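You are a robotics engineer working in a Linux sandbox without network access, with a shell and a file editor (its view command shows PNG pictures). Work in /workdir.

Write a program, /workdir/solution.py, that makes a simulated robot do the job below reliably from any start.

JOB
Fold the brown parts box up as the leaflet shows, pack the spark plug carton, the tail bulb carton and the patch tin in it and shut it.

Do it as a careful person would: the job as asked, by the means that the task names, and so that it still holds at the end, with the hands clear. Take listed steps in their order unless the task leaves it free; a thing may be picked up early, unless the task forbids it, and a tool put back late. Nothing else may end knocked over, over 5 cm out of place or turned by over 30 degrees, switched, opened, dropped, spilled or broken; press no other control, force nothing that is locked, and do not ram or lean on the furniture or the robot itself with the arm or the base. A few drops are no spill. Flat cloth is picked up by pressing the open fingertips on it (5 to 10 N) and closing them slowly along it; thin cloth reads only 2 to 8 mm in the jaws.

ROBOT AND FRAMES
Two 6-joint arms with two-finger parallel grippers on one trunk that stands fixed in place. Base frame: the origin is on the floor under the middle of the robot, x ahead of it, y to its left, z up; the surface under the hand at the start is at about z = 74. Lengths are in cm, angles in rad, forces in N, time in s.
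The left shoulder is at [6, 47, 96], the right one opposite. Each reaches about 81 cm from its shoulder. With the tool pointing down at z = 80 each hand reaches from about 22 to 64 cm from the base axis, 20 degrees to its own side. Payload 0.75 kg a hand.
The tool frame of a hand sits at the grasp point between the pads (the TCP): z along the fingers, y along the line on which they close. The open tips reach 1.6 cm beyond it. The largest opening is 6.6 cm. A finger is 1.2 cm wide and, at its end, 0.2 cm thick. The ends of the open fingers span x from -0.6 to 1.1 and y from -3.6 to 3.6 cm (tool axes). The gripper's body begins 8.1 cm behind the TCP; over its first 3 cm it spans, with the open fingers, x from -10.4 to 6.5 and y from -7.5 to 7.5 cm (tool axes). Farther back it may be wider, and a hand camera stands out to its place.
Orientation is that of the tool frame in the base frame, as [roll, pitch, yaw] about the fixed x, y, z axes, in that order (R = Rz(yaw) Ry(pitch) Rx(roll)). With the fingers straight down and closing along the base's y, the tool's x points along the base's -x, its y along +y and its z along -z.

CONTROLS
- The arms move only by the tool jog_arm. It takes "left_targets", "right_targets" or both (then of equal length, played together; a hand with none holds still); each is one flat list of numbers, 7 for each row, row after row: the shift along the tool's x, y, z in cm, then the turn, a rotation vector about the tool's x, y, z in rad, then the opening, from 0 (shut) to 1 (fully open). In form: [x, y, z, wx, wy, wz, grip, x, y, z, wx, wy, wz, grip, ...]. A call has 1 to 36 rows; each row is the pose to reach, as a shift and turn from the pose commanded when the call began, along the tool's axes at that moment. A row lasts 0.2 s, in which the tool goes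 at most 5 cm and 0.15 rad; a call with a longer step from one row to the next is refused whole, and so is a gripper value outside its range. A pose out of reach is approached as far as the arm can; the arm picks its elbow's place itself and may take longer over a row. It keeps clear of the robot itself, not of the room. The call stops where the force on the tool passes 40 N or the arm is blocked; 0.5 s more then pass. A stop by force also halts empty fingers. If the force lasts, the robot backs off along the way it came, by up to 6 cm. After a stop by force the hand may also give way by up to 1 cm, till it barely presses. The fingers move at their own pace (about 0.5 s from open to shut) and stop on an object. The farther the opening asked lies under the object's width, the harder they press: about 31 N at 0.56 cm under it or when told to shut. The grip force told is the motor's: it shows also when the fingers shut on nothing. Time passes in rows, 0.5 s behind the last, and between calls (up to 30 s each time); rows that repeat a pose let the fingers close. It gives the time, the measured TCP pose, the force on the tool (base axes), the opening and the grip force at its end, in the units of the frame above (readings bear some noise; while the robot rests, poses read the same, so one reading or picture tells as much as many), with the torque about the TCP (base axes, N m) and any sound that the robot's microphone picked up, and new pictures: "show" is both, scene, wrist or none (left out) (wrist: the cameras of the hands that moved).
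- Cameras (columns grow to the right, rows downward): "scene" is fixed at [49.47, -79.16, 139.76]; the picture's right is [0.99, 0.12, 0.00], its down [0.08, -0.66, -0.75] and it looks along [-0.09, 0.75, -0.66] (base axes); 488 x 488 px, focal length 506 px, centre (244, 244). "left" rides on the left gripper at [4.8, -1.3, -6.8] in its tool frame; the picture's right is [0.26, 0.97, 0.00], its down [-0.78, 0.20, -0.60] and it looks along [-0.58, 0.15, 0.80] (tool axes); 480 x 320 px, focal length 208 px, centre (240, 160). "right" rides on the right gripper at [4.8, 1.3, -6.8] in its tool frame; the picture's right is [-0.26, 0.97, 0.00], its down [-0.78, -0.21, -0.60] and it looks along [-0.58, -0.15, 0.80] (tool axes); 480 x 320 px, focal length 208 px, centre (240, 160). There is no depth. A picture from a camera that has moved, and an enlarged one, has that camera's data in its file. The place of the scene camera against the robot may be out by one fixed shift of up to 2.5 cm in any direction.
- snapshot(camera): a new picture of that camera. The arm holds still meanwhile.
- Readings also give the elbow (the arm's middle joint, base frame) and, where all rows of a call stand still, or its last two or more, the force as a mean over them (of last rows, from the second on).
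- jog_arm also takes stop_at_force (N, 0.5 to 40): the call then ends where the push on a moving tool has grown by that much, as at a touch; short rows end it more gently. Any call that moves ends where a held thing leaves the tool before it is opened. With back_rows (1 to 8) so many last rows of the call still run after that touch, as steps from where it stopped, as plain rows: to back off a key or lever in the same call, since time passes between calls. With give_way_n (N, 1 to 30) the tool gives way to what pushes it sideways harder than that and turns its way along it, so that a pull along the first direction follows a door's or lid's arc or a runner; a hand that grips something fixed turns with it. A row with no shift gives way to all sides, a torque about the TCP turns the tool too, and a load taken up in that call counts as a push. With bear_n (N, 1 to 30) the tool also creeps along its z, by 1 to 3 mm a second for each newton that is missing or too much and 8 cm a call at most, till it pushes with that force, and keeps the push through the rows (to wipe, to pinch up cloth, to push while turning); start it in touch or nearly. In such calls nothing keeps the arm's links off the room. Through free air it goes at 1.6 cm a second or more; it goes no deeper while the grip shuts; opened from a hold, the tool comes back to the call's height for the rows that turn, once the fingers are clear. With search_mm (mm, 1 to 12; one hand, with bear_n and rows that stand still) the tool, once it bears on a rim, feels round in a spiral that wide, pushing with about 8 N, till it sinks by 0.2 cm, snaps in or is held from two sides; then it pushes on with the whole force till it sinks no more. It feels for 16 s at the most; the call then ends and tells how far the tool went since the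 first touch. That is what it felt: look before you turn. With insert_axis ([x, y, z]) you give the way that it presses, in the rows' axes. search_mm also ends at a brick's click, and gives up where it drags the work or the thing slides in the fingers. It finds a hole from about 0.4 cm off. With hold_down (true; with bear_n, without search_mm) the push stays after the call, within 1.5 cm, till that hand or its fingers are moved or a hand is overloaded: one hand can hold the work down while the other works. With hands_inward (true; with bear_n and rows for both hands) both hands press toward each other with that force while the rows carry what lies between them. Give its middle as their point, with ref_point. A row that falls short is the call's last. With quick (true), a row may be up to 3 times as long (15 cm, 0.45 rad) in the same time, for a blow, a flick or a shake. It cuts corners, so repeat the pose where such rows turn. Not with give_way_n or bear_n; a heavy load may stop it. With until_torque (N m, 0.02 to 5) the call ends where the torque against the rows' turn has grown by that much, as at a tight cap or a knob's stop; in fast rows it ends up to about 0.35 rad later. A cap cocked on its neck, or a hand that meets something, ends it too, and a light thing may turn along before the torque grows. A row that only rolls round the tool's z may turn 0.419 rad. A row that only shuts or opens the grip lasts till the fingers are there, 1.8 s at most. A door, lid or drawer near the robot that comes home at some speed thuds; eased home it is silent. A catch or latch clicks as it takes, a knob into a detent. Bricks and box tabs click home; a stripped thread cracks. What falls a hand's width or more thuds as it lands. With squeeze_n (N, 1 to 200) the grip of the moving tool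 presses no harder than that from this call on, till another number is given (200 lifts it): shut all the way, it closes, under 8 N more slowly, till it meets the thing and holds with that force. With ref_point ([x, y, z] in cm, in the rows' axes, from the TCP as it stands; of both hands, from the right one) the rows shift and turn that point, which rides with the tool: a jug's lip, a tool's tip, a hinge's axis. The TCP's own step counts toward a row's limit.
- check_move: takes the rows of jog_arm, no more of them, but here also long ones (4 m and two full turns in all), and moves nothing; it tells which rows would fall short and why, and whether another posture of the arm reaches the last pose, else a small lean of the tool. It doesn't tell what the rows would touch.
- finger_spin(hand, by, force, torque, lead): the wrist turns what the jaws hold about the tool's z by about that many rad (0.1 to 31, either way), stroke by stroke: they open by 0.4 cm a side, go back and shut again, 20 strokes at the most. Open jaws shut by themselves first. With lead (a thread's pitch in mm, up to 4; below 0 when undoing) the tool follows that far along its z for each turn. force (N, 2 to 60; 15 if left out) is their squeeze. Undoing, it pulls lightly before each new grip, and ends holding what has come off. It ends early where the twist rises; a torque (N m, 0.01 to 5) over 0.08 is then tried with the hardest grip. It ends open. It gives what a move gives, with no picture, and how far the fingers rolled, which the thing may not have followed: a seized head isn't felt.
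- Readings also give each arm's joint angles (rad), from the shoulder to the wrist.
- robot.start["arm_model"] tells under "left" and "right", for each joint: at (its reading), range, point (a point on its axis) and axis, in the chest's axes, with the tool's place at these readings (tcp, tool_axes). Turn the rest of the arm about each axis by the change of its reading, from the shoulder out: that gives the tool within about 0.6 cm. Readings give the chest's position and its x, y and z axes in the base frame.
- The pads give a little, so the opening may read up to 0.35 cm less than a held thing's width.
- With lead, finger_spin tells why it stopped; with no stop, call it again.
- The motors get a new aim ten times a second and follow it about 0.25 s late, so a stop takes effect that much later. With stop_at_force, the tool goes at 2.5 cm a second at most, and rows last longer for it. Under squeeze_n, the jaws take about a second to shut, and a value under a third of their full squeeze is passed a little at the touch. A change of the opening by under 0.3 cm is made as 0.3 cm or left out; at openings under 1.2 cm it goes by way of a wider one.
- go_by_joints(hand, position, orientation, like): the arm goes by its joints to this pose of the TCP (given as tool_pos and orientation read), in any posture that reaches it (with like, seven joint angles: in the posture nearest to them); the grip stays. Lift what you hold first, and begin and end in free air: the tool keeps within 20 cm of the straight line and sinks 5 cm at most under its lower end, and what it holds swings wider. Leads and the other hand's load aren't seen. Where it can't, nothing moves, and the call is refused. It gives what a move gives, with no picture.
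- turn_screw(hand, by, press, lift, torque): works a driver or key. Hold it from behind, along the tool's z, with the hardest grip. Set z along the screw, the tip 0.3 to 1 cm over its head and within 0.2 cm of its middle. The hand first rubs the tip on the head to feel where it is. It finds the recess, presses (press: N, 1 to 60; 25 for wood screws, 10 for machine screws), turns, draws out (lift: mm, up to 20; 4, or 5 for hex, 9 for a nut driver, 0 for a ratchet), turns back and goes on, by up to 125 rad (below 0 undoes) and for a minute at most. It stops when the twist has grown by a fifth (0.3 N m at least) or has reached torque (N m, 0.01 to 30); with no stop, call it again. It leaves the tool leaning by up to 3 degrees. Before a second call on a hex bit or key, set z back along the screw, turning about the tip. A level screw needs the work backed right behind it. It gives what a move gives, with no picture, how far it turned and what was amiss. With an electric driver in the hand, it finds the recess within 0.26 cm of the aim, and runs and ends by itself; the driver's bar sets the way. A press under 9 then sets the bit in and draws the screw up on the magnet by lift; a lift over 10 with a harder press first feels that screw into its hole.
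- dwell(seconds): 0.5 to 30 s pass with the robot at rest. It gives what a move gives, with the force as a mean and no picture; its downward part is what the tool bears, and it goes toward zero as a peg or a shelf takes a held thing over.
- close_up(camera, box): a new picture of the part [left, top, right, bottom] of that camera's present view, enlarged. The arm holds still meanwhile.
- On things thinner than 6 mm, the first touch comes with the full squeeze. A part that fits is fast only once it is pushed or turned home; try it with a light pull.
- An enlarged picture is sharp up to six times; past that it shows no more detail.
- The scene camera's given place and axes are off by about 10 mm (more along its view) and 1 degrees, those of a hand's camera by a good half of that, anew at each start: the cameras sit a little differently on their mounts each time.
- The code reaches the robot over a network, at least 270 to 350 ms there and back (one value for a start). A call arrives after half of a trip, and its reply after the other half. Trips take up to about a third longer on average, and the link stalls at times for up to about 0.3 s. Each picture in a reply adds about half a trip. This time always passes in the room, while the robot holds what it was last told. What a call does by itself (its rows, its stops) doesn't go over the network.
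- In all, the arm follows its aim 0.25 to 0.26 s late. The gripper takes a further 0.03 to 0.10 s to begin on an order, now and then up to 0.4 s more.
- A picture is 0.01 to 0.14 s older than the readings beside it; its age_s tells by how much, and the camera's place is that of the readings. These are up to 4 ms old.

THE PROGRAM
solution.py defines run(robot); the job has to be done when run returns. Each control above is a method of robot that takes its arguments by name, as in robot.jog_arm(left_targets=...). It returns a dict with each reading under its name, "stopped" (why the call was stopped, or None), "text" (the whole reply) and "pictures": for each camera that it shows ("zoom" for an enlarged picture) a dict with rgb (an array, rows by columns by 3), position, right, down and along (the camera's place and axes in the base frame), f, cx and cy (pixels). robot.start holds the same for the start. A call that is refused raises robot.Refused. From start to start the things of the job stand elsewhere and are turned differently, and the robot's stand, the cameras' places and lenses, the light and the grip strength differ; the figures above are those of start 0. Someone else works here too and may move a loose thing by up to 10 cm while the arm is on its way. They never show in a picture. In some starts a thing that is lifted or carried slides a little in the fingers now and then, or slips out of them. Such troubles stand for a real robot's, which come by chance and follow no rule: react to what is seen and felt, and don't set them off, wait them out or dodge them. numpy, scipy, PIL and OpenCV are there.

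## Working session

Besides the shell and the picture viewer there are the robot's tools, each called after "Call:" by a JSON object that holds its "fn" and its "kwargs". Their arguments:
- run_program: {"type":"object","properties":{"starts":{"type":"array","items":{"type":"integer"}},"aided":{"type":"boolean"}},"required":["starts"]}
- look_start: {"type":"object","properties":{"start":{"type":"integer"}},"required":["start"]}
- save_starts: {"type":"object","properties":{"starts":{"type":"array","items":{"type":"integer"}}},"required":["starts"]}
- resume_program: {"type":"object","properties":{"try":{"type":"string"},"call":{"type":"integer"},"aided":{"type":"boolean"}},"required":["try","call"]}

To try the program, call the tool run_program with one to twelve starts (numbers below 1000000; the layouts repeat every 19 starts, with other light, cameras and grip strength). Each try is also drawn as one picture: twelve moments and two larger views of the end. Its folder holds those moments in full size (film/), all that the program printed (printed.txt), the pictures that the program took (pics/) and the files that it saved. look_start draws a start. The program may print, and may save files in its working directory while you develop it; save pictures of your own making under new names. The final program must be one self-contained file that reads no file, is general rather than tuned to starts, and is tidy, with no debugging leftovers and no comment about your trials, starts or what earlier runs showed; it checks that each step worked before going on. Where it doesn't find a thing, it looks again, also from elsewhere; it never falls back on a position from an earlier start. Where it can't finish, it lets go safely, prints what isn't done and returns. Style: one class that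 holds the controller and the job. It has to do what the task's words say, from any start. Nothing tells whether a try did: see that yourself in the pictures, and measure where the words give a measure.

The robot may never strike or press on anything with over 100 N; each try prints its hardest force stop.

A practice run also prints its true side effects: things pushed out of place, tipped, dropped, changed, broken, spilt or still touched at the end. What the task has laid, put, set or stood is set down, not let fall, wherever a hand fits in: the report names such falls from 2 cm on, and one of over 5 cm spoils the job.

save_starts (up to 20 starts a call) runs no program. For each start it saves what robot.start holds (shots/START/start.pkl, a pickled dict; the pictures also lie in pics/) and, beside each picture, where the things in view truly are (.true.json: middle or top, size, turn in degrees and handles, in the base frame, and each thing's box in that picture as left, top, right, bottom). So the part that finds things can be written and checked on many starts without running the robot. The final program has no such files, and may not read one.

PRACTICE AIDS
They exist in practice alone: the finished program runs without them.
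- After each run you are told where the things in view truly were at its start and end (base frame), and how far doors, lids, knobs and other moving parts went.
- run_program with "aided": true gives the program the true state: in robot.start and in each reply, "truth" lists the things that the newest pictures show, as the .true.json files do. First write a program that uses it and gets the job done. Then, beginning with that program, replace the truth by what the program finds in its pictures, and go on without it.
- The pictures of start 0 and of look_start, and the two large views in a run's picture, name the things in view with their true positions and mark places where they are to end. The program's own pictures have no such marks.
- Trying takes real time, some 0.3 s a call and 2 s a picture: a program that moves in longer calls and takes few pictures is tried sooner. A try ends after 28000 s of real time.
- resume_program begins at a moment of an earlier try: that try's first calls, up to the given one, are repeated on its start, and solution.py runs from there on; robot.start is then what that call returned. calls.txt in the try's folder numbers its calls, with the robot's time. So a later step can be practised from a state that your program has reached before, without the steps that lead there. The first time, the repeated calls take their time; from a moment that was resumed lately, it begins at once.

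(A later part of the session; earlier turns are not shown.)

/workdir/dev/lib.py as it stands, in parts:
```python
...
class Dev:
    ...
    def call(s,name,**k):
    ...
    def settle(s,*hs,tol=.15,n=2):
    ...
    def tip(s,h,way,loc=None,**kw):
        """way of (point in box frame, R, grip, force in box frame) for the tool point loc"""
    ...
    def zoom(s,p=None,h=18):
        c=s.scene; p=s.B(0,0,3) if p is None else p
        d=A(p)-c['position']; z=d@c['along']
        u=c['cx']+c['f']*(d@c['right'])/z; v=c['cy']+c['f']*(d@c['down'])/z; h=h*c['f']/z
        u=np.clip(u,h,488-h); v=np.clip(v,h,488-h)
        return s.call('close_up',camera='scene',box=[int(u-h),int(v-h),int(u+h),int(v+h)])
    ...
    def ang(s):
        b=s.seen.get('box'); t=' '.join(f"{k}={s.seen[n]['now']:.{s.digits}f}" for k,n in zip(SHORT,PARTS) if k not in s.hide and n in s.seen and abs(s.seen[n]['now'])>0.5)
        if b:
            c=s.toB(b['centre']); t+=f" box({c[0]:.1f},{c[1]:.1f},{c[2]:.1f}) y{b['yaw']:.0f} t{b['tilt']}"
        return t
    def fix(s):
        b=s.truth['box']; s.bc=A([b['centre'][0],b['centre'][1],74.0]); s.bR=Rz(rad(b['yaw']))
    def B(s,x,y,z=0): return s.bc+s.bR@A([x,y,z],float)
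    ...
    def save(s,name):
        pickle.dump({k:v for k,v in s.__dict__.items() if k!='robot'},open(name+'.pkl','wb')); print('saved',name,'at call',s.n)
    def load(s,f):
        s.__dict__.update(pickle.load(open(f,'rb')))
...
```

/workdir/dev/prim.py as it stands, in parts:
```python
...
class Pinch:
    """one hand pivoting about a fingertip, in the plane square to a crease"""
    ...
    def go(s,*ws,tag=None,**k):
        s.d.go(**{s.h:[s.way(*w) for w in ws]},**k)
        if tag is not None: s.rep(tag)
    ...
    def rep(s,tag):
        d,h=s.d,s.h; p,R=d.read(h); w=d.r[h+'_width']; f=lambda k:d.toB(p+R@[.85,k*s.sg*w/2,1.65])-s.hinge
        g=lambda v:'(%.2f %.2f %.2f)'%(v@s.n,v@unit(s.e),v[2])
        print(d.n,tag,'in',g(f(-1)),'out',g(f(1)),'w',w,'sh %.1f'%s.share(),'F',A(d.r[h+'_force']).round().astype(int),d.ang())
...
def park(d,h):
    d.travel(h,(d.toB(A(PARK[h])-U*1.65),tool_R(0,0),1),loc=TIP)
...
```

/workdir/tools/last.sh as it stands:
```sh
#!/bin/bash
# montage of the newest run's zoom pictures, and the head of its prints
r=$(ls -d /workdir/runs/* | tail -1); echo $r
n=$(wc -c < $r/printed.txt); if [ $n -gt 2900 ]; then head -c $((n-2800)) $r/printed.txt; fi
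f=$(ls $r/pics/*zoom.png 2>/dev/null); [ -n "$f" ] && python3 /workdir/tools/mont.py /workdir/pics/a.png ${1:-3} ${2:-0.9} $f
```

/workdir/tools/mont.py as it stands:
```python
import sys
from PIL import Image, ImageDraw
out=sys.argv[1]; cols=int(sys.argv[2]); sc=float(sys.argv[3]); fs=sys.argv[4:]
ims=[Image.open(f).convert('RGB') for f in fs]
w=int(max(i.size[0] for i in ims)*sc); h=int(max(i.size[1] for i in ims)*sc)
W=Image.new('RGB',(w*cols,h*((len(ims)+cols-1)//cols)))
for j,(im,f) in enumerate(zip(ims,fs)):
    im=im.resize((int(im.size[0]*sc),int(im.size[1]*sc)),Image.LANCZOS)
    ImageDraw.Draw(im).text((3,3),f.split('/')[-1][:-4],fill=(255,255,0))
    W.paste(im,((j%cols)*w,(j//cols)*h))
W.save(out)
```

Call:
{"fn": "resume_program", "kwargs": {"try": "060_start11", "call": 253, "aided": true}}

```text
start 11: the program ran to its end; ended at 769 s after 22 calls; force stops 0; side effects: kit box roll is still touched; kit box lid is still touched; picture: runs/062_start11/film.png
truly, at the start (base frame, cm): brown parts box middle [44.5, 6.3, 74.1], turned 180.0 degrees; spark plug carton middle [37.9, 43.3, 75.2], turned -113.0 degrees; brown parts box inside top [44.5, 6.1, 74.3], turned 180.0 degrees; tail bulb carton middle [64.9, 19.1, 75.3], turned 61.0 degrees; patch tin middle [54.6, -40.4, 75.0], turned -101.0 degrees; brown parts box right lid wing middle [33.2, -13.9, 74.1], turned to 0.0 degrees (shut 90.0, open 0.0); brown parts box right back ear middle [32.2, -3.8, 74.1], turned to 0.0 degrees (shut 90.0, open 0.0); brown parts box lid middle [44.3, -13.6, 74.1], turned to 0.0 degrees (shut 90.0, open 0.0); brown parts box right front ear middle [32.3, 16.6, 74.1], turned to -0.0 degrees (shut 90.0, open 0.0); brown parts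 box back wall middle [44.4, -3.9, 74.1], turned to -0.0 degrees (shut 90.0, open 0.0); brown parts box inner wall middle [44.6, 22.3, 74.1], turned to -0.0 degrees (shut 90.0, open 0.0); brown parts box lid flap middle [44.3, -22.9, 74.1], turned to 0.0 degrees (shut 90.0, open 0.0); brown parts box wall top middle [44.6, 19.4, 74.1], turned to -0.0 degrees (shut 90.0, open 0.0); brown parts box front wall middle [44.5, 16.5, 74.1], turned to -0.0 degrees (shut 90.0, open 0.0); brown parts box right side middle [32.3, 6.4, 74.1], turned to 0.0 degrees (shut 90.0, open 0.0); brown parts box left lid wing middle [55.5, -14.0, 74.1], turned to 0.0 degrees (shut 90.0, open 0.0)
truly, at the end (base frame, cm): brown parts box middle [42.2, -0.4, 74.1], turned 178.0 degrees; spark plug carton middle [37.9, 43.3, 75.2], turned -113.0 degrees; tail bulb carton middle [64.9, 19.1, 75.3], turned 61.0 degrees; patch tin middle [54.6, -40.4, 75.0], turned -101.0 degrees; brown parts box lid middle [42.1, -2.3, 83.6], turned to 52.0 degrees (shut 90.0, open 0.0); brown parts box front wall middle [42.4, 7.3, 76.7], turned to 89.5 degrees (shut 90.0, open 0.0); brown parts box lid flap middle [42.4, 5.4, 87.4], turned to 52.7 degrees (shut 90.0, open 0.0); brown parts box left lid wing middle [51.2, -1.2, 82.3], turned to 93.5 degrees (shut 90.0, open 0.0); brown parts box back wall middle [41.9, -8.0, 76.7], turned to 90.5 degrees (shut 90.0, open 0.0); brown parts box right lid wing middle [33.1, -0.6, 82.3], turned to 93.8 degrees (shut 90.0, open 0.0); brown parts box left side middle [51.9, -0.7, 76.7], turned to 89.0 degrees (shut 90.0, open 0.0); brown parts box right side middle [32.5, -0.1, 76.7], turned to 88.8 degrees (shut 90.0, open 0.0)
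truly, parts that move: brown parts box right lid wing turns from 90 (shut) to 0 (open) degrees: 0 at the start, 0 to 93.8 on the way, 93.8 at the end; brown parts box right back ear turns from 90 (shut) to 0 (open) degrees: 0 at the start, 0 to 90 on the way, 90 at the end; brown parts box lid turns from 90 (shut) to 0 (open) degrees: 0 at the start, -0.6 to 52 on the way, 52 at the end; brown parts box right front ear turns from 90 (shut) to 0 (open) degrees: -0 at the start, -0 to 89.6 on the way, 89.6 at the end; brown parts box back wall turns from 90 (shut) to 0 (open) degrees: -0 at the start, -0 to 90.5 on the way, 90.5 at the end; brown parts box inner wall turns from 90 (shut) to 0 (open) degrees: -0 at the start, -0 to 98.1 on the way, 98 at the end; brown parts box lid flap turns from 90 (shut) to 0 (open) degrees: 0 at the start, 0 to 88.8 on the way, 52.7 at the end; brown parts box wall top turns from 90 (shut) to 0 (open) degrees: -0 at the start, -0 to 81.1 on the way, 81.1 at the end
256 hold l [-0.52 -1.85  0.41] err [-0.52 -0.84  0.12] F [-3  2 16] Lw=94 flap=88 box(-0.1,0.1,0.1) y177 t0
257 up in (25.52 0.20 12.30) out (25.71 0.20 12.24) w 0.2 sh 0.9 F [-1 -2 -3] bw=19 lid=13 flap=40 box(0.0,0.0,0.1) y177 t0
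258 up in (16.63 0.20 19.78) out (16.83 0.20 19.82) w 0.2 sh 0.5 F [-3 -3  0] bw=50 lid=14 flap=38 box(0.0,0.0,0.1) y177 t0
259 back in (24.67 0.23 12.71) out (24.87 0.24 12.70) w 0.2 sh 1.5 F [1 0 0] bw=26 lid=4 flap=56 box(0.0,0.0,0.1) y177 t0
261 off r [-0.24 24.88 17.72] err [-0.49 -0.25  0.01] F [ 0  0 -2] bw=15 lid=-1 flap=53 box(0.0,0.0,0.1) y177 t0
263 behind in (26.29 0.90 4.12) out (26.29 0.90 4.12) w 0.0 sh -0.1 F [ -5 -10   4] bw=15 lid=-1 Lw=94 flap=57 box(-0.1,-0.2,0.1) y178 t0
264 90 in (8.14 0.44 17.68) out (8.14 0.44 17.68) w 0.0 sh 0.5 F [-3 -2  0] bw=81 lid=11 Rw=94 Lw=94 flap=53 box(-0.2,-0.3,0.1) y178 t0
266 40 in (21.19 0.14 11.14) out (21.19 0.14 11.14) w 0.0 sh 0.8 F [0 1 0] bw=41 lid=2 Rw=94 Lw=94 flap=53 box(-0.2,-0.3,0.1) y178 t0
saved open at call 267
272 hold l [-0.15 -7.46  5.87] err [-0.13 -0.06  0.07] F [ 1  0 17] bw=41 lid=1 Rw=94 Lw=94 flap=53 box(0.0,-0.1,0.2) y178 t0
273 90 in (8.13 0.37 17.55) out (8.13 0.37 17.55) w 0.0 sh 0.5 F [-2 -2  0] bw=83 lid=7 Rw=94 Lw=94 flap=53 box(-0.1,-0.1,0.2) y178 t0
274 lid in (2.01 0.40 9.57) out (2.01 0.40 9.57) w 0.0 sh 0.3 F [0 0 4] bw=90 lid=52 Rw=94 Lw=94 flap=53 box(-0.1,-0.1,0.1) y178 t0
saved half at call 275
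```

```bash
cd /workdir; tools/last.sh 3 0.9
```

```text
/workdir/runs/062_start11
```

View /workdir/pics/a.png

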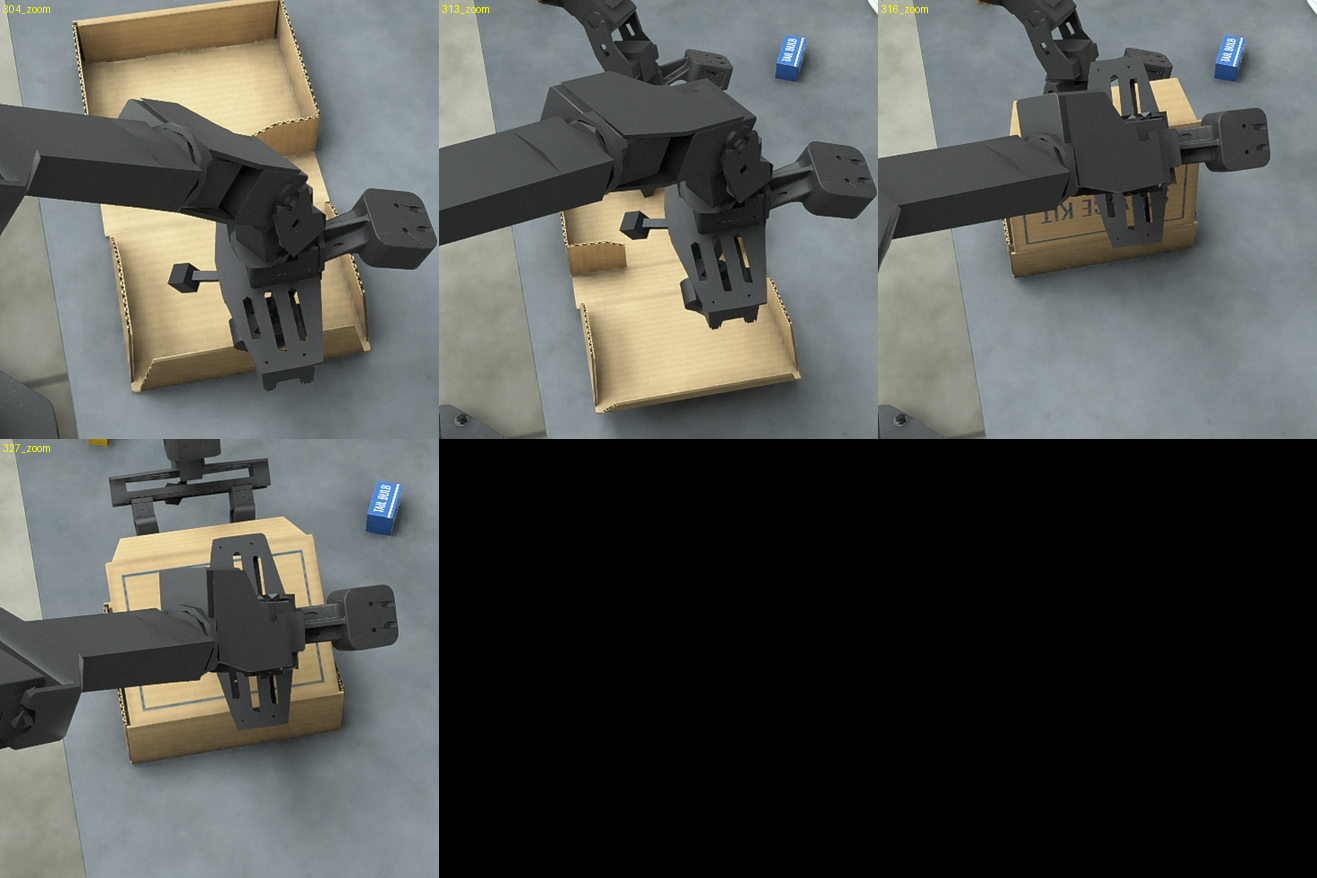

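```bash
cd /workdir; cat > dev/e21.py <<'E'
def run(robot):
    d=Dev(robot); d.load('/workdir/runs/062_start11/half.pkl'); d.fix(); d.hide=('Rbe','Lbe','Rs','Ls','Rfe','Lfe','fw','top','in','Rw','Lw')
    k=Pinch(d,'right',(0,0,0),(0,1,0),(-1,0,0),3); k.side=0
    R=d.aim['left'][1]; L=lambda ws,tag='',**kw:(d.tip('left',[((0,y,z),R,N,(0,f,-p)) for y,z,f,p in ws],**kw),d.rep('left',tag))
    L([(-7.4,5.8,0,0),(-10,8,0,0),(-12.5,13,0,0),(-11,16,0,0),(-6.3,16,0,0)],'above'); d.settle('left')
    L([(-6.3,13.5,0,0),(-6.4,12,0,1.5)],'on flap',step=.7,rest=2)
    k.go((5,12,-45,0),(12,8,-27,0),(12,1,-27,0),tag='away'); d.settle('right')
    k.go((8.3,.8,-27,0),step=1,tag='behind'); d.settle('right'); k.go((8.3,.2,-27,0),(8.3,.2,-27,0,15),step=.5,rest=2,tag='stop'); d.zoom(d.B(0,0,6),18); d.save('backed')
    for z,f in((10.2,3),(8.7,4.5),(7.7,5),(6.9,5),(6.3,5)):
        L([(-6.3,z,f,1)],'push',step=.5,rest=2)
    d.zoom(d.B(0,0,6),18)
    L([(-6.6,6.4,0,0),(-9,8,0,0),(-9,12,0,0),(-4.5,12,0,0)],'off',step=1); d.zoom(d.B(0,0,6),18)
    L([(-4.5,7,0,0),(-5,5.5,0,3),(-5,5.5,0,10)],'down',step=.7,rest=2); d.zoom(d.B(0,0,6),18)
    k.go((8.3,.2,-27,0,0),(11,3,-27,0),(14,12,-27,0),tag='away')
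    L([(-5,5.5,0,0),(-5,12,0,0)],'free',step=1); d.call('dwell',seconds=10); park(d,'right'); d.zoom(d.B(0,0,6),18); d.hide=(); print(d.ang())
E
cat dev/lib.py dev/prim.py dev/e21.py > solution.py
```

```text
(no output)
```

Call:
{"fn": "resume_program", "kwargs": {"try": "062_start11", "call": 275, "aided": true}}

```text
start 11: the program ran to its end; ended at 824 s after 23 calls; force stops 0; side effects: none; picture: runs/063_start11/film.png
truly, at the start (base frame, cm): brown parts box middle [44.5, 6.3, 74.1], turned 180.0 degrees; spark plug carton middle [37.9, 43.3, 75.2], turned -113.0 degrees; brown parts box inside top [44.5, 6.1, 74.3], turned 180.0 degrees; tail bulb carton middle [64.9, 19.1, 75.3], turned 61.0 degrees; patch tin middle [54.6, -40.4, 75.0], turned -101.0 degrees; brown parts box right lid wing middle [33.2, -13.9, 74.1], turned to 0.0 degrees (shut 90.0, open 0.0); brown parts box right back ear middle [32.2, -3.8, 74.1], turned to 0.0 degrees (shut 90.0, open 0.0); brown parts box lid middle [44.3, -13.6, 74.1], turned to 0.0 degrees (shut 90.0, open 0.0); brown parts box right front ear middle [32.3, 16.6, 74.1], turned to -0.0 degrees (shut 90.0, open 0.0); brown parts box back wall middle [44.4, -3.9, 74.1], turned to -0.0 degrees (shut 90.0, open 0.0); brown parts box inner wall middle [44.6, 22.3, 74.1], turned to -0.0 degrees (shut 90.0, open 0.0); brown parts box lid flap middle [44.3, -22.9, 74.1], turned to 0.0 degrees (shut 90.0, open 0.0); brown parts box wall top middle [44.6, 19.4, 74.1], turned to -0.0 degrees (shut 90.0, open 0.0); brown parts box front wall middle [44.5, 16.5, 74.1], turned to -0.0 degrees (shut 90.0, open 0.0); brown parts box right side middle [32.3, 6.4, 74.1], turned to 0.0 degrees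 (shut 90.0, open 0.0); brown parts box left lid wing middle [55.5, -14.0, 74.1], turned to 0.0 degrees (shut 90.0, open 0.0)
truly, at the end (base frame, cm): brown parts box middle [42.3, 3.8, 74.1], turned 179.0 degrees; spark plug carton middle [37.9, 43.3, 75.2], turned -113.0 degrees; tail bulb carton middle [64.9, 19.1, 75.3], turned 61.0 degrees; patch tin middle [54.6, -40.4, 75.0], turned -101.0 degrees; brown parts box wall top middle [42.5, 11.2, 79.3], turned to 81.1 degrees (shut 90.0, open 0.0); brown parts box inner wall middle [42.5, 10.8, 76.8], turned to 98.0 degrees (shut 90.0, open 0.0); brown parts box front wall middle [42.5, 11.5, 76.7], turned to 89.5 degrees (shut 90.0, open 0.0); brown parts box lid middle [42.0, -7.9, 85.1], turned to 35.4 degrees (shut 90.0, open 0.0); brown parts box lid flap middle [42.0, -7.0, 93.7], turned to 53.2 degrees (shut 90.0, open 0.0); brown parts box right front ear middle [35.7, 11.3, 76.8], turned to 89.6 degrees (shut 90.0, open 0.0); brown parts box left lid wing middle [51.1, -6.2, 85.6], turned to 93.5 degrees (shut 90.0, open 0.0); brown parts box right lid wing middle [33.0, -5.8, 85.6], turned to 93.8 degrees (shut 90.0, open 0.0); brown parts box right side middle [32.6, 4.1, 76.7], turned to 88.8 degrees (shut 90.0, open 0.0); brown parts box right back ear middle [35.3, -3.4, 76.8], turned to 87.9 degrees (shut 90.0, open 0.0); brown parts box back wall middle [42.1, -5.5, 76.1], turned to 48.9 degrees (shut 90.0, open 0.0)
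truly, parts that move: brown parts box right lid wing turns from 90 (shut) to 0 (open) degrees: 0 at the start, 0 to 93.8 on the way, 93.8 at the end; brown parts box right back ear turns from 90 (shut) to 0 (open) degrees: 0 at the start, 0 to 90 on the way, 87.9 at the end; brown parts box lid turns from 90 (shut) to 0 (open) degrees: 0 at the start, -0.6 to 64.6 on the way, 35.4 at the end; brown parts box right front ear turns from 90 (shut) to 0 (open) degrees: -0 at the start, -0 to 89.6 on the way, 89.6 at the end; brown parts box back wall turns from 90 (shut) to 0 (open) degrees: -0 at the start, -0 to 90.5 on the way, 48.9 at the end; brown parts box inner wall turns from 90 (shut) to 0 (open) degrees: -0 at the start, -0 to 98.1 on the way, 98 at the end; brown parts box lid flap turns from 90 (shut) to 0 (open) degrees: 0 at the start, 0 to 88.8 on the way, 53.2 at the end; brown parts box wall top turns from 90 (shut) to 0 (open) degrees: -0 at the start, -0 to 81.1 on the way, 81.1 at the end
276 above l [ 0.07 -6.25 15.92] err [ 0.07  0.05 -0.07] F [ 2 -2  0] bw=90 lid=52 flap=53 box(0.0,0.0,0.1) y178 t0
277 on flap l [-0.1  -6.46 11.99] err [-0.1  -0.06 -0.01] F [ 0 -1  2] bw=90 lid=58 flap=62 box(-0.0,0.2,0.1) y178 t0
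278 away in (11.95 0.15 1.09) out (11.95 0.15 1.09) w 0.0 sh 0.6 F [0 0 1] bw=90 lid=58 flap=63 box(-0.0,0.3,0.1) y178 t0
281 behind in (8.29 -0.03 0.70) out (8.29 -0.03 0.70) w 0.0 sh 0.4 F [-3 -1  1] bw=90 lid=59 flap=63 box(-0.0,0.3,0.1) y178 t0
282 stop in (8.42 -0.22 -0.12) out (8.42 -0.22 -0.12) w 0.0 sh -0.2 F [ 5  5 10] bw=90 lid=59 flap=63 box(-0.0,0.3,0.1) y178 t0
saved backed at call 283
284 push l [ 0.09 -6.07 10.4 ] err [0.09 0.22 0.2 ] F [-1 -3  3] bw=88 lid=65 flap=74 box(0.2,0.6,0.1) y178 t0
285 push l [ 1.62 -4.76  8.64] err [ 1.58  1.54 -0.06] F [ 0 -2  2] bw=57 lid=38 flap=53 box(0.0,-4.2,0.1) y179 t0
286 push l [ 1.67 -4.77  7.62] err [ 1.63  1.52 -0.08] F [0 0 1] bw=57 lid=38 box(0.0,-4.2,0.1) y179 t0
287 push l [ 1.69 -4.74  6.93] err [1.65 1.56 0.02] F [0 0 1] bw=57 lid=38 box(0.0,-4.2,0.1) y179 t0
288 push l [ 1.7  -4.71  6.54] err [1.66 1.58 0.24] F [-1  0  1] bw=57 lid=38 box(0.0,-4.2,0.1) y179 t0
290 off l [ 0.05 -4.51 11.98] err [ 0.04 -0.   -0.02] F [ 3 -2  2] bw=57 lid=38 flap=53 box(0.0,-4.2,0.2) y179 t0
292 down l [ 0.3  -5.62  4.28] err [ 0.29 -0.58 -1.19] F [0 0 1] bw=57 lid=38 box(0.0,-4.2,0.2) y179 t0
294 away in (13.89 -0.14 11.91) out (13.89 -0.14 11.91) w 0.0 sh 0.2 F [ 3  1 -1] bw=49 lid=35 flap=53 box(0.0,-4.2,0.1) y179 t0
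295 free l [-0.07 -4.93 11.97] err [-0.07  0.06 -0.03] F [-1 -1 -2] bw=49 lid=35 flap=53 box(0.0,-4.2,0.1) y179 t0
Rs=89 Ls=89 Rfe=90 Lbe=88 fw=90 top=81 in=98 lid=35 Rw=94 Lw=94 flap=53 box(0.0,-4.2,0.1) y179 t0
```

```bash
cd /workdir; tools/last.sh 3 0.9
```

```text
/workdir/runs/063_start11
```

View /workdir/pics/a.png

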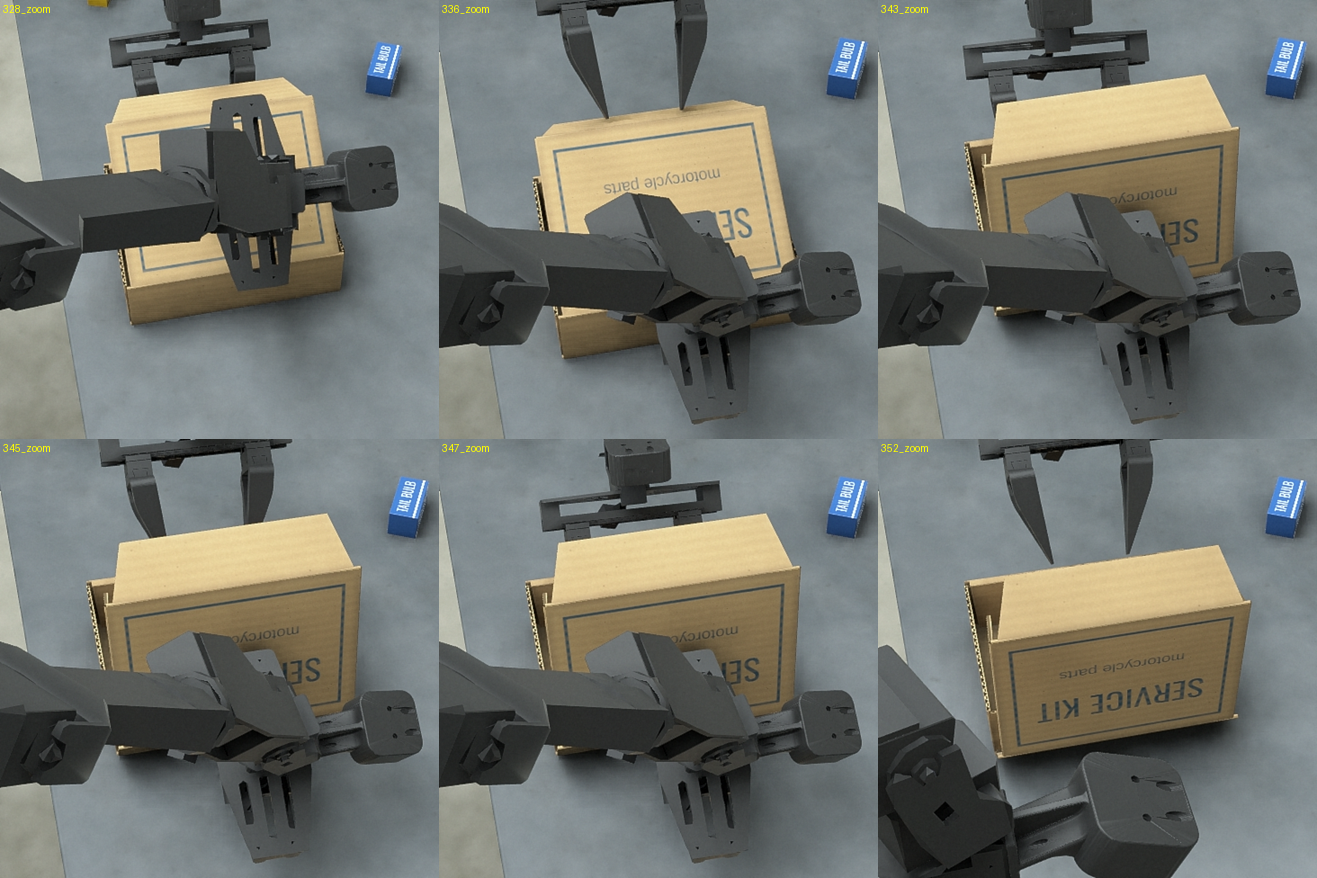

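```bash
cd /workdir; ls; ls dev tools; cat dev/lib.py
```

```text
dev
pics
runs
shots
solution.py
start0
tools
dev:
e1.py
e10.py
e11.py
e12.py
e13.py
e14.py
e15.py
e16.py
e17.py
e18.py
e19.py
e2.py
e20.py
e21.py
e3.py
e4.py
e5.py
e6.py
e7.py
e8.py
e9.py
flat.py
kin.py
lib.py
look.py
prim.py

tools:
fit1.py
fit2.py
fit3.py
fit4.py
fit5.py
geom.py
last.sh
mont.py
post.py
r1.py
r2.py
rect.py
t1.py
t2.py
t3.py
t4.py
t5.py
import numpy as np, pickle, os, sys, re
from scipy.spatial.transform import Rotation as Rot
np.set_printoptions(precision=2,suppress=True,linewidth=200)
A=np.array
rad=np.radians; deg=np.degrees
SH={'left':A([6,47,96.]),'right':A([6,-47,96.])}
def unit(v):
    v=A(v,float); return v/np.linalg.norm(v)
def rotv(v): return Rot.from_rotvec(v).as_matrix()
def vrot(R): return Rot.from_matrix(R).as_rotvec()
ELB=A([5.95,0,30.]); FORE=30.; HAND=19.97
QLO=A([-3.05,-1.81,0.035,-3.05,-1.83,-3.05]); QHI=A([3.05,1.22,3.1,3.05,2.2,3.05])
def Ry(a):
    c,s=np.cos(a),np.sin(a); return A([[c,0,s],[0,1,0],[-s,0,c]])
def Rz(a):
    c,s=np.cos(a),np.sin(a); return A([[c,-s,0],[s,c,0],[0,0,1.]])
def joints(h,r):
    q=A(r[h+'_joint angles'])[[0,1,3,4,5,6]]
    return q*([-1,1,1,-1,1,-1] if h=='left' else 1)
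def fk(h,q,jac=False):
    R0=Rz(q[0]); S=SH[h]; R1=R0@Ry(q[1]); E=S+R1@ELB
    R2=R1@Ry(q[2]); W=E+R2[:,2]*FORE
    R3=R2@Rz(q[3]); R4=R3@Ry(q[4]); R=R4@Rz(q[5]); P=W+R[:,2]*HAND
    if not jac: return P,R
    ax=A([[0,0,1.],R0[:,1],R0[:,1],R2[:,2],R3[:,1],R[:,2]]); pt=A([S,S,E,W,W,W])
    return P,R,np.vstack([np.cross(ax,P-pt).T,ax.T])
def ik(h,P,R,near=None):
    W=P-R[:,2]*HAND-SH[h]; q0=np.arctan2(W[1],W[0]); r=np.hypot(W[0],W[1]); d=np.hypot(r,W[2]); U=np.linalg.norm(ELB); off=np.arctan2(ELB[0],ELB[2])
    c=(d*d-U*U-FORE*FORE)/(2*U*FORE)
    if abs(c)>1: return None
    b=np.arccos(c); q1=np.arctan2(r,W[2])-np.arctan2(FORE*np.sin(b),U+FORE*np.cos(b))-off; q2=b+off
    M=(Rz(q0)@Ry(q1+q2)).T@R
    q4=np.arccos(np.clip(M[2,2],-1,1)); q3=np.arctan2(M[1,2],M[0,2]); q5=np.arctan2(M[2,1],-M[2,0])
    w=lambda a:(a+np.pi)%(2*np.pi)-np.pi
    c=[A([q0,q1,q2,q3,q4,q5]),A([q0,q1,q2,w(q3+np.pi),-q4,w(q5+np.pi)])]
    if near is None: return c[0]
    return min(c,key=lambda q:np.abs(q-near).sum())
def tool_R(az,tilt,spin=0):
    """tool leaning by tilt (deg) toward azimuth az; spin 0: bracket on top, fingers close across"""
    return Rz(rad(az))@Ry(-rad(tilt))@np.diag([-1.,1,-1])@Rz(rad(spin))
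def frame(z,y):
    z=unit(z); y=A(y,float); y=unit(y-z*(y@z)); return np.stack([np.cross(y,z),y,z],1)
KP=A([43,215,215,78,37,10.4]); TIP=A([.35,0,1.65])
def weight(h,q):
    R0=Rz(q[0]); R1=R0@Ry(q[1]); R2=R1@Ry(q[2]); R3=R2@Rz(q[3]); E=R1@ELB; W=E+R2[:,2]*30; G=W+(R3@Ry(q[4]))[:,2]*8
    out=lambda p:p@R0[:,0]
    return 0.0981*A([0,.48*out(E)+.85*out(E+R2[:,2]*15)+.95*out(G),.85*out(R2[:,2]*15)+.95*out(G-E),-.95*np.cross(R2[:,2],G-W)[2],-.95*np.cross(R3[:,1],G-W)[2],0])
def sag(g): return g*A([0,2.6,2.0,5,3,0])/1000
def fric(g): return (A([1.3,1,3,1.5,3,1])+A([0,1.65,1,0,0,0])*np.abs(g))/1000
PARTS=['right side','left side','right front ear','left front ear','right back ear','left back ear','front wall','wall top','inner wall','back wall','lid','right lid wing','left lid wing','lid flap']
SHORT=['Rs','Ls','Rfe','Lfe','Rbe','Lbe','fw','top','in','bw','lid','Rw','Lw','flap']
OFFS={11:{'left':[1.97,-.22,-.39,-4.64,1.66,3.61],'right':[-1.4,.86,-1.45,1.56,2.98,-3.36]},9:{'left':[.32,.52,-.9,-.02,1.63,3.38],'right':[-.37,-1.06,1.99,2.85,-3.67,-.78]}}
class Dev:
    full=1
    def __init__(s,robot,start=11):
        s.robot=robot; s.r=robot.start; s.n=0; s.scene=robot.start['pictures'].get('scene') or pickle.load(open(f'/workdir/shots/{start}/start.pkl','rb'))['pictures']['scene']
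        s.off={h:rad(OFFS[start][h]) for h in SH}
        s.cmd={h:fk(h,joints(h,s.r)-sag(weight(h,joints(h,s.r)))) for h in SH}; s.grip={h:1.0 for h in SH}
        s.aim={h:s.read(h) for h in SH}; s.dirn={h:np.zeros(6) for h in SH}; s.bias={h:np.zeros(6) for h in SH}; s.trim={h:np.zeros(6) for h in SH}
        s.F={h:np.zeros(3) for h in SH}; s.qlast={h:s.q(h) for h in SH}; s.loc={h:TIP for h in SH}; s.truth={}; s.note(s.r); s.fix()
    def note(s,r):
        if 'left_tool_pos' in r: s.r=r
        s.seen={}
        for x in r.get('truth') or []: s.seen[x['name'].replace('brown parts ','').replace('box ','')]=x
        s.truth.update(s.seen)
        if r.get('stopped'): print('STOPPED',r['stopped'])
        for l in r['text'].split('\n'):
            if 'sound' in l or 'click' in l or 'heard' in l or 'short' in l: print('NOTE',l)
        return r
    def call(s,name,**k):
        s.n+=1
        r=s.note(getattr(s.robot,name)(**k))
        if name in('jog_arm','dwell'):
            with open('joints.txt','a') as f:
                for h in SH:
                    if name=='dwell' or h+'_targets' in k:
                        q=joints(h,r); qc=ik(h,*s.cmd[h],q); qa=ik(h,*s.aim[h],q)
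                        if qc is not None and qa is not None: print(s.n,h[0],'q',q,'D',((qc-q)*1000).round(),'E',((q+s.off[h]-qa)*1000).round(),'dir',s.dirn[h].round(1),'t',s.trim[h]*[1,1,1,100,100,100],'e',s.read(h)[0]-s.aim[h][0],'F',A(r[h+'_force']).round(),file=f)
        return r
    def q(s,h):
        q=joints(h,s.r); q1=ik(h,A(s.r[h+'_tool_pos']),Rot.from_euler('xyz',s.r[h+'_orientation']).as_matrix(),q)
        return q+s.off[h]
    def read(s,h): return fk(h,s.q(h))
    def command(s,h,q,f):
        P,R,J=fk(h,q,True); g=weight(h,q)
        Jt=J[:3]+np.cross(J[3:].T,R@s.loc[h]).T
        dq=Jt.T@(f*[s.full,s.full,1])/100/KP; dq[0]=Jt[:,0]@f/100/KP[0]
        q1=q+dq
        s.dirn[h]=np.clip(s.dirn[h]+(q1-s.qlast[h])/0.002,-1,1); s.qlast[h]=q1
        P,R=fk(h,q1-s.off[h]+s.dirn[h]*fric(g-dq*KP)-sag(g)); return P+s.trim[h][:3],rotv(s.trim[h][3:])@R
    def rows(s,h,way,step,turn):
        p,R=s.aim[h]; g=s.grip[h]; F=s.F[h]; out=[]; warn=None; q=s.q(h); qq=ik(h,p,R,q); q=q if qq is None else qq
        for w in way:
            w=tuple(w)+(None,)*4
            p1=A(w[0],float) if w[0] is not None else p; R1=w[1] if w[1] is not None else R; g1=w[2] if w[2] is not None else g
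            F1=A(w[3],float) if w[3] is not None else F
            v=vrot(R.T@R1); n=max(1,int(np.ceil(max(np.linalg.norm(p1-p)/min(step,2.5),np.linalg.norm(v)/turn,(np.linalg.norm(F1)-np.linalg.norm(F))/3))))
            for i in range(1,n+1):
                pp,RR=p+(p1-p)*i/n,R@rotv(v*i/n); q1=ik(h,pp,RR,q)
                if q1 is None or (q1<QLO).any() or (q1>QHI).any(): raise RuntimeError(f'UNREACH {h} {pp} {q1}')
                else:
                    if np.abs(q1-q).max()>.35 or abs(q1[4])<.25 or q1[1]>1.12: warn=q1
                    q=q1; pp,RR=s.command(h,q,F+(F1-F)*i/n)
                out.append((pp,RR,g1))
            p,R,g,F=p1,R1,g1,F1
        s.aim[h]=(p,R); s.F[h]=F
        if warn is not None: print('WARN',h,warn)
        return out
    def send(s,rows,rest=1,show='none',**kw):
        n=max(map(len,rows.values()))+rest
        todo=[{h:rows[h][min(i,len(rows[h])-1)] for h in rows} for i in range(n)]
        while todo:
            gap=max(max(np.linalg.norm(todo[0][h][0]-s.cmd[h][0])/4.5,np.linalg.norm(vrot(s.cmd[h][1].T@todo[0][h][1]))/.14) for h in rows); m=int(gap)+1
            todo[:0]=[{h:(s.cmd[h][0]+(t[0]-s.cmd[h][0])*i/m,s.cmd[h][1]@rotv(vrot(s.cmd[h][1].T@t[1])*i/m),s.grip[h]) for h,t in todo[0].items()} for i in range(1,m)]
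            now,todo=todo[:36],todo[36:]; a={}
            for h in rows:
                p,R=s.cmd[h]; f=[]
                for t in now: p1,R1,g=t[h]; f+=list(R.T@(p1-p))+list(vrot(R.T@R1))+[g]
                a[h+'_targets']=[float(x) for x in f]; s.cmd[h]=(p1,R1); s.grip[h]=g
            s.call('jog_arm',show='none' if todo else show,**a,**kw)
            why=s.r['stopped']
            if why:
                for h in rows: q=joints(h,s.r); P,R=fk(h,q-sag(weight(h,q))); s.cmd[h]=(P+s.trim[h][:3],rotv(s.trim[h][3:])@R)
                if 'held thing' not in why: break
                i=int(re.search(r'row (\d+)',why).group(1)); todo[:0]=now[i-1:]
        return s.r
    def go(s,left=None,right=None,step=3.0,turn=0.11,**kw):
        return s.send({h:s.rows(h,w,step,turn) for h,w in (('left',left),('right',right)) if w},**kw)
    def settle(s,*hs,tol=.15,n=2):
        for k in range(n):
            rows={}
            for h in hs:
                p,R=s.read(h); pa,Ra=s.aim[h]; e=np.r_[pa-p,vrot(Ra@R.T)]
                if np.linalg.norm(e[:3])<tol and np.linalg.norm(e[3:])<.012: continue
                s.trim[h]+=e*[.75,.75,.75,.5,.5,.5]; qm=s.q(h); q=ik(h,pa,Ra,qm); s.qlast[h]=q-(q-qm)*.75
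                rows[h]=[(*s.command(h,q,np.zeros(3)),s.grip[h])]
            if not rows: break
            s.send(rows,rest=1)
    def tip(s,h,way,loc=None,**kw):
        """way of (point in box frame, R, grip, force in box frame) for the tool point loc"""
        if loc is not None: s.loc[h]=A(loc,float)
        R=s.aim[h][1]; out=[]
        for w in way:
            w=tuple(w)+(None,)*3
            R=w[1] if w[1] is not None else R
            out.append((s.B(*w[0])-R@s.loc[h],R,w[2],s.bR@A(w[3],float) if w[3] is not None else None))
        if kw.pop('dry',False): return out
        return s.go(**{h:out},**kw)
    def at(s,h):
        p,R=s.read(h); return s.toB(p+R@s.loc[h])
    def rep(s,h,tag=''):
        p,R=s.read(h); pc,Rc=s.aim[h]
        print(s.n,tag,h[0],s.at(h),'err',s.bR.T@(p-pc),'F',(s.bR.T@A(s.r.get(h+'_mean force',s.r[h+'_force']))).round(0).astype(int),s.ang())
    def zoom(s,p=None,h=18):
        c=s.scene; p=s.B(0,0,3) if p is None else p
        d=A(p)-c['position']; z=d@c['along']
        u=c['cx']+c['f']*(d@c['right'])/z; v=c['cy']+c['f']*(d@c['down'])/z; h=h*c['f']/z
        u=np.clip(u,h,488-h); v=np.clip(v,h,488-h)
        return s.call('close_up',camera='scene',box=[int(u-h),int(v-h),int(u+h),int(v+h)])
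    hide=(); digits=0
    def ang(s):
        b=s.seen.get('box'); t=' '.join(f"{k}={s.seen[n]['now']:.{s.digits}f}" for k,n in zip(SHORT,PARTS) if k not in s.hide and n in s.seen and abs(s.seen[n]['now'])>0.5)
        if b:
            c=s.toB(b['centre']); t+=f" box({c[0]:.1f},{c[1]:.1f},{c[2]:.1f}) y{b['yaw']:.0f} t{b['tilt']}"
        return t
    def fix(s):
        b=s.truth['box']; s.bc=A([b['centre'][0],b['centre'][1],74.0]); s.bR=Rz(rad(b['yaw']))
    def B(s,x,y,z=0): return s.bc+s.bR@A([x,y,z],float)
    def toB(s,p): return s.bR.T@(A(p)-s.bc)
    def jog(s,h,dqs,grip=None,**kw):
        """raw joint steps added to the command"""
        q=ik(h,*s.cmd[h],s.q(h)); rows=[]
        if grip is not None: s.grip[h]=grip
        for dq in dqs: q=q+A(dq)/1000; rows.append((*fk(h,q),s.grip[h]))
        return s.send({h:rows},**kw)
    def waist(s,h):
        """tangential force (N) from the waist's deflection"""
        q=joints(h,s.r); qc=ik(h,*s.cmd[h],q); P=fk(h,q)[0]-SH[h]
        return (qc[0]-q[0]-s.bias[h][0]*-1)*KP[0]/np.hypot(*P[:2])*100
    def resync(s,up=4):
        """after a resume: lift both hands and tie the commanded pose to the readings"""
        a={}
        for h in SH:
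            R=Rot.from_euler('xyz',s.r[h+'_orientation']).as_matrix(); s.grip[h]=round(min(1,max(0,s.r[h+'_width']/6.59)),2)
            a[h+'_targets']=[float(x) for k in(1,2,3,3) for x in [*(R.T@A([0,0,up*k/3])),0,0,0,s.grip[h]]]
        s.call('jog_arm',**a)
        for h in SH:
            q=joints(h,s.r); g=weight(h,q); s.dirn[h]=A([0,-1,0,0,0,0.])
            s.cmd[h]=fk(h,q-sag(g)+s.dirn[h]*fric(g)); s.aim[h]=s.read(h); s.qlast[h]=s.q(h); s.F[h]=np.zeros(3)
    def pad(s,n,e,tilt,spin=10,lean=0,w=6.6):
        """tool that pushes along n (box frame) with the pad of its rear finger, pointing down and toward e; returns R and the finger's low corner"""
        n=s.bR@unit(n); e=s.bR@unit(e); U=A([0,0,1.])
        z=e*np.sin(rad(tilt))-U*np.cos(rad(tilt)); up=e*np.cos(rad(tilt))+U*np.sin(rad(tilt))
        L=rotv(np.cross(n,U)*rad(lean)); m=n*np.cos(rad(spin))+up*np.sin(rad(spin)); x=-(up*np.cos(rad(spin))-n*np.sin(rad(spin)))
        R=L@np.stack([x,np.cross(z,x),z],1)
        return R,A([.85,-np.sign(R[:,1]@n)*w/2,1.65])
    def rep2(s,tag=''):
        print(s.n,tag,'L',s.at('left'),'%.1f'%s.waist('left'),'R',s.at('right'),'%.1f'%s.waist('right'),s.ang())
    def two(s,l,r,**k):
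        return s.go(left=s.tip('left',l,dry=True) if l else None,right=s.tip('right',r,dry=True) if r else None,**k)
    def save(s,name):
        pickle.dump({k:v for k,v in s.__dict__.items() if k!='robot'},open(name+'.pkl','wb')); print('saved',name,'at call',s.n)
    def load(s,f):
        s.__dict__.update(pickle.load(open(f,'rb')))
    def jaw(s,n,e,tilt,roll=0,sgn=None):
        """tool closing along n (box frame), leaning so that it points down and toward e; roll raises the finger on the +n side"""
        n=s.bR@unit(n); e=s.bR@unit(e); U=A([0,0,1.])
        z=e*np.sin(rad(tilt))-U*np.cos(rad(tilt)); x=-(e*np.cos(rad(tilt))+U*np.sin(rad(tilt)))
        R=np.stack([x,np.cross(z,x),z],1)
        return rotv(np.cross(n,U)*rad(roll))@R,np.sign(R[:,1]@n)
    def travel(s,h,w,loc=None,**kw):
        """by the joints to this way point (box frame)"""
        p,R,g,_=s.tip(h,[w],loc=loc,dry=True)[0]; q0=ik(h,*s.aim[h],s.q(h)); q1=ik(h,p,R,A([0,0,1,0,.5,0.]))
        if q1 is None: raise RuntimeError(f'UNREACH {h} {p}')
        qs=[fk(h,q0+(q1-q0)*t) for t in np.linspace(0,1,41)]
        n=int(max(sum(np.linalg.norm(b[0]-a[0]) for a,b in zip(qs,qs[1:]))/2.3,sum(np.linalg.norm(vrot(a[1].T@b[1])) for a,b in zip(qs,qs[1:]))/.12))+1
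        ws=[]
        for t in np.linspace(0,1,n+1)[1:]:
            P,Q=fk(h,q0+(q1-q0)*t); P[2]=max(P[2],s.aim[h][0][2]*(1-t)+p[2]*t); ws.append((P,Q,g))
        return s.go(**{h:ws},turn=.14,**kw)
```

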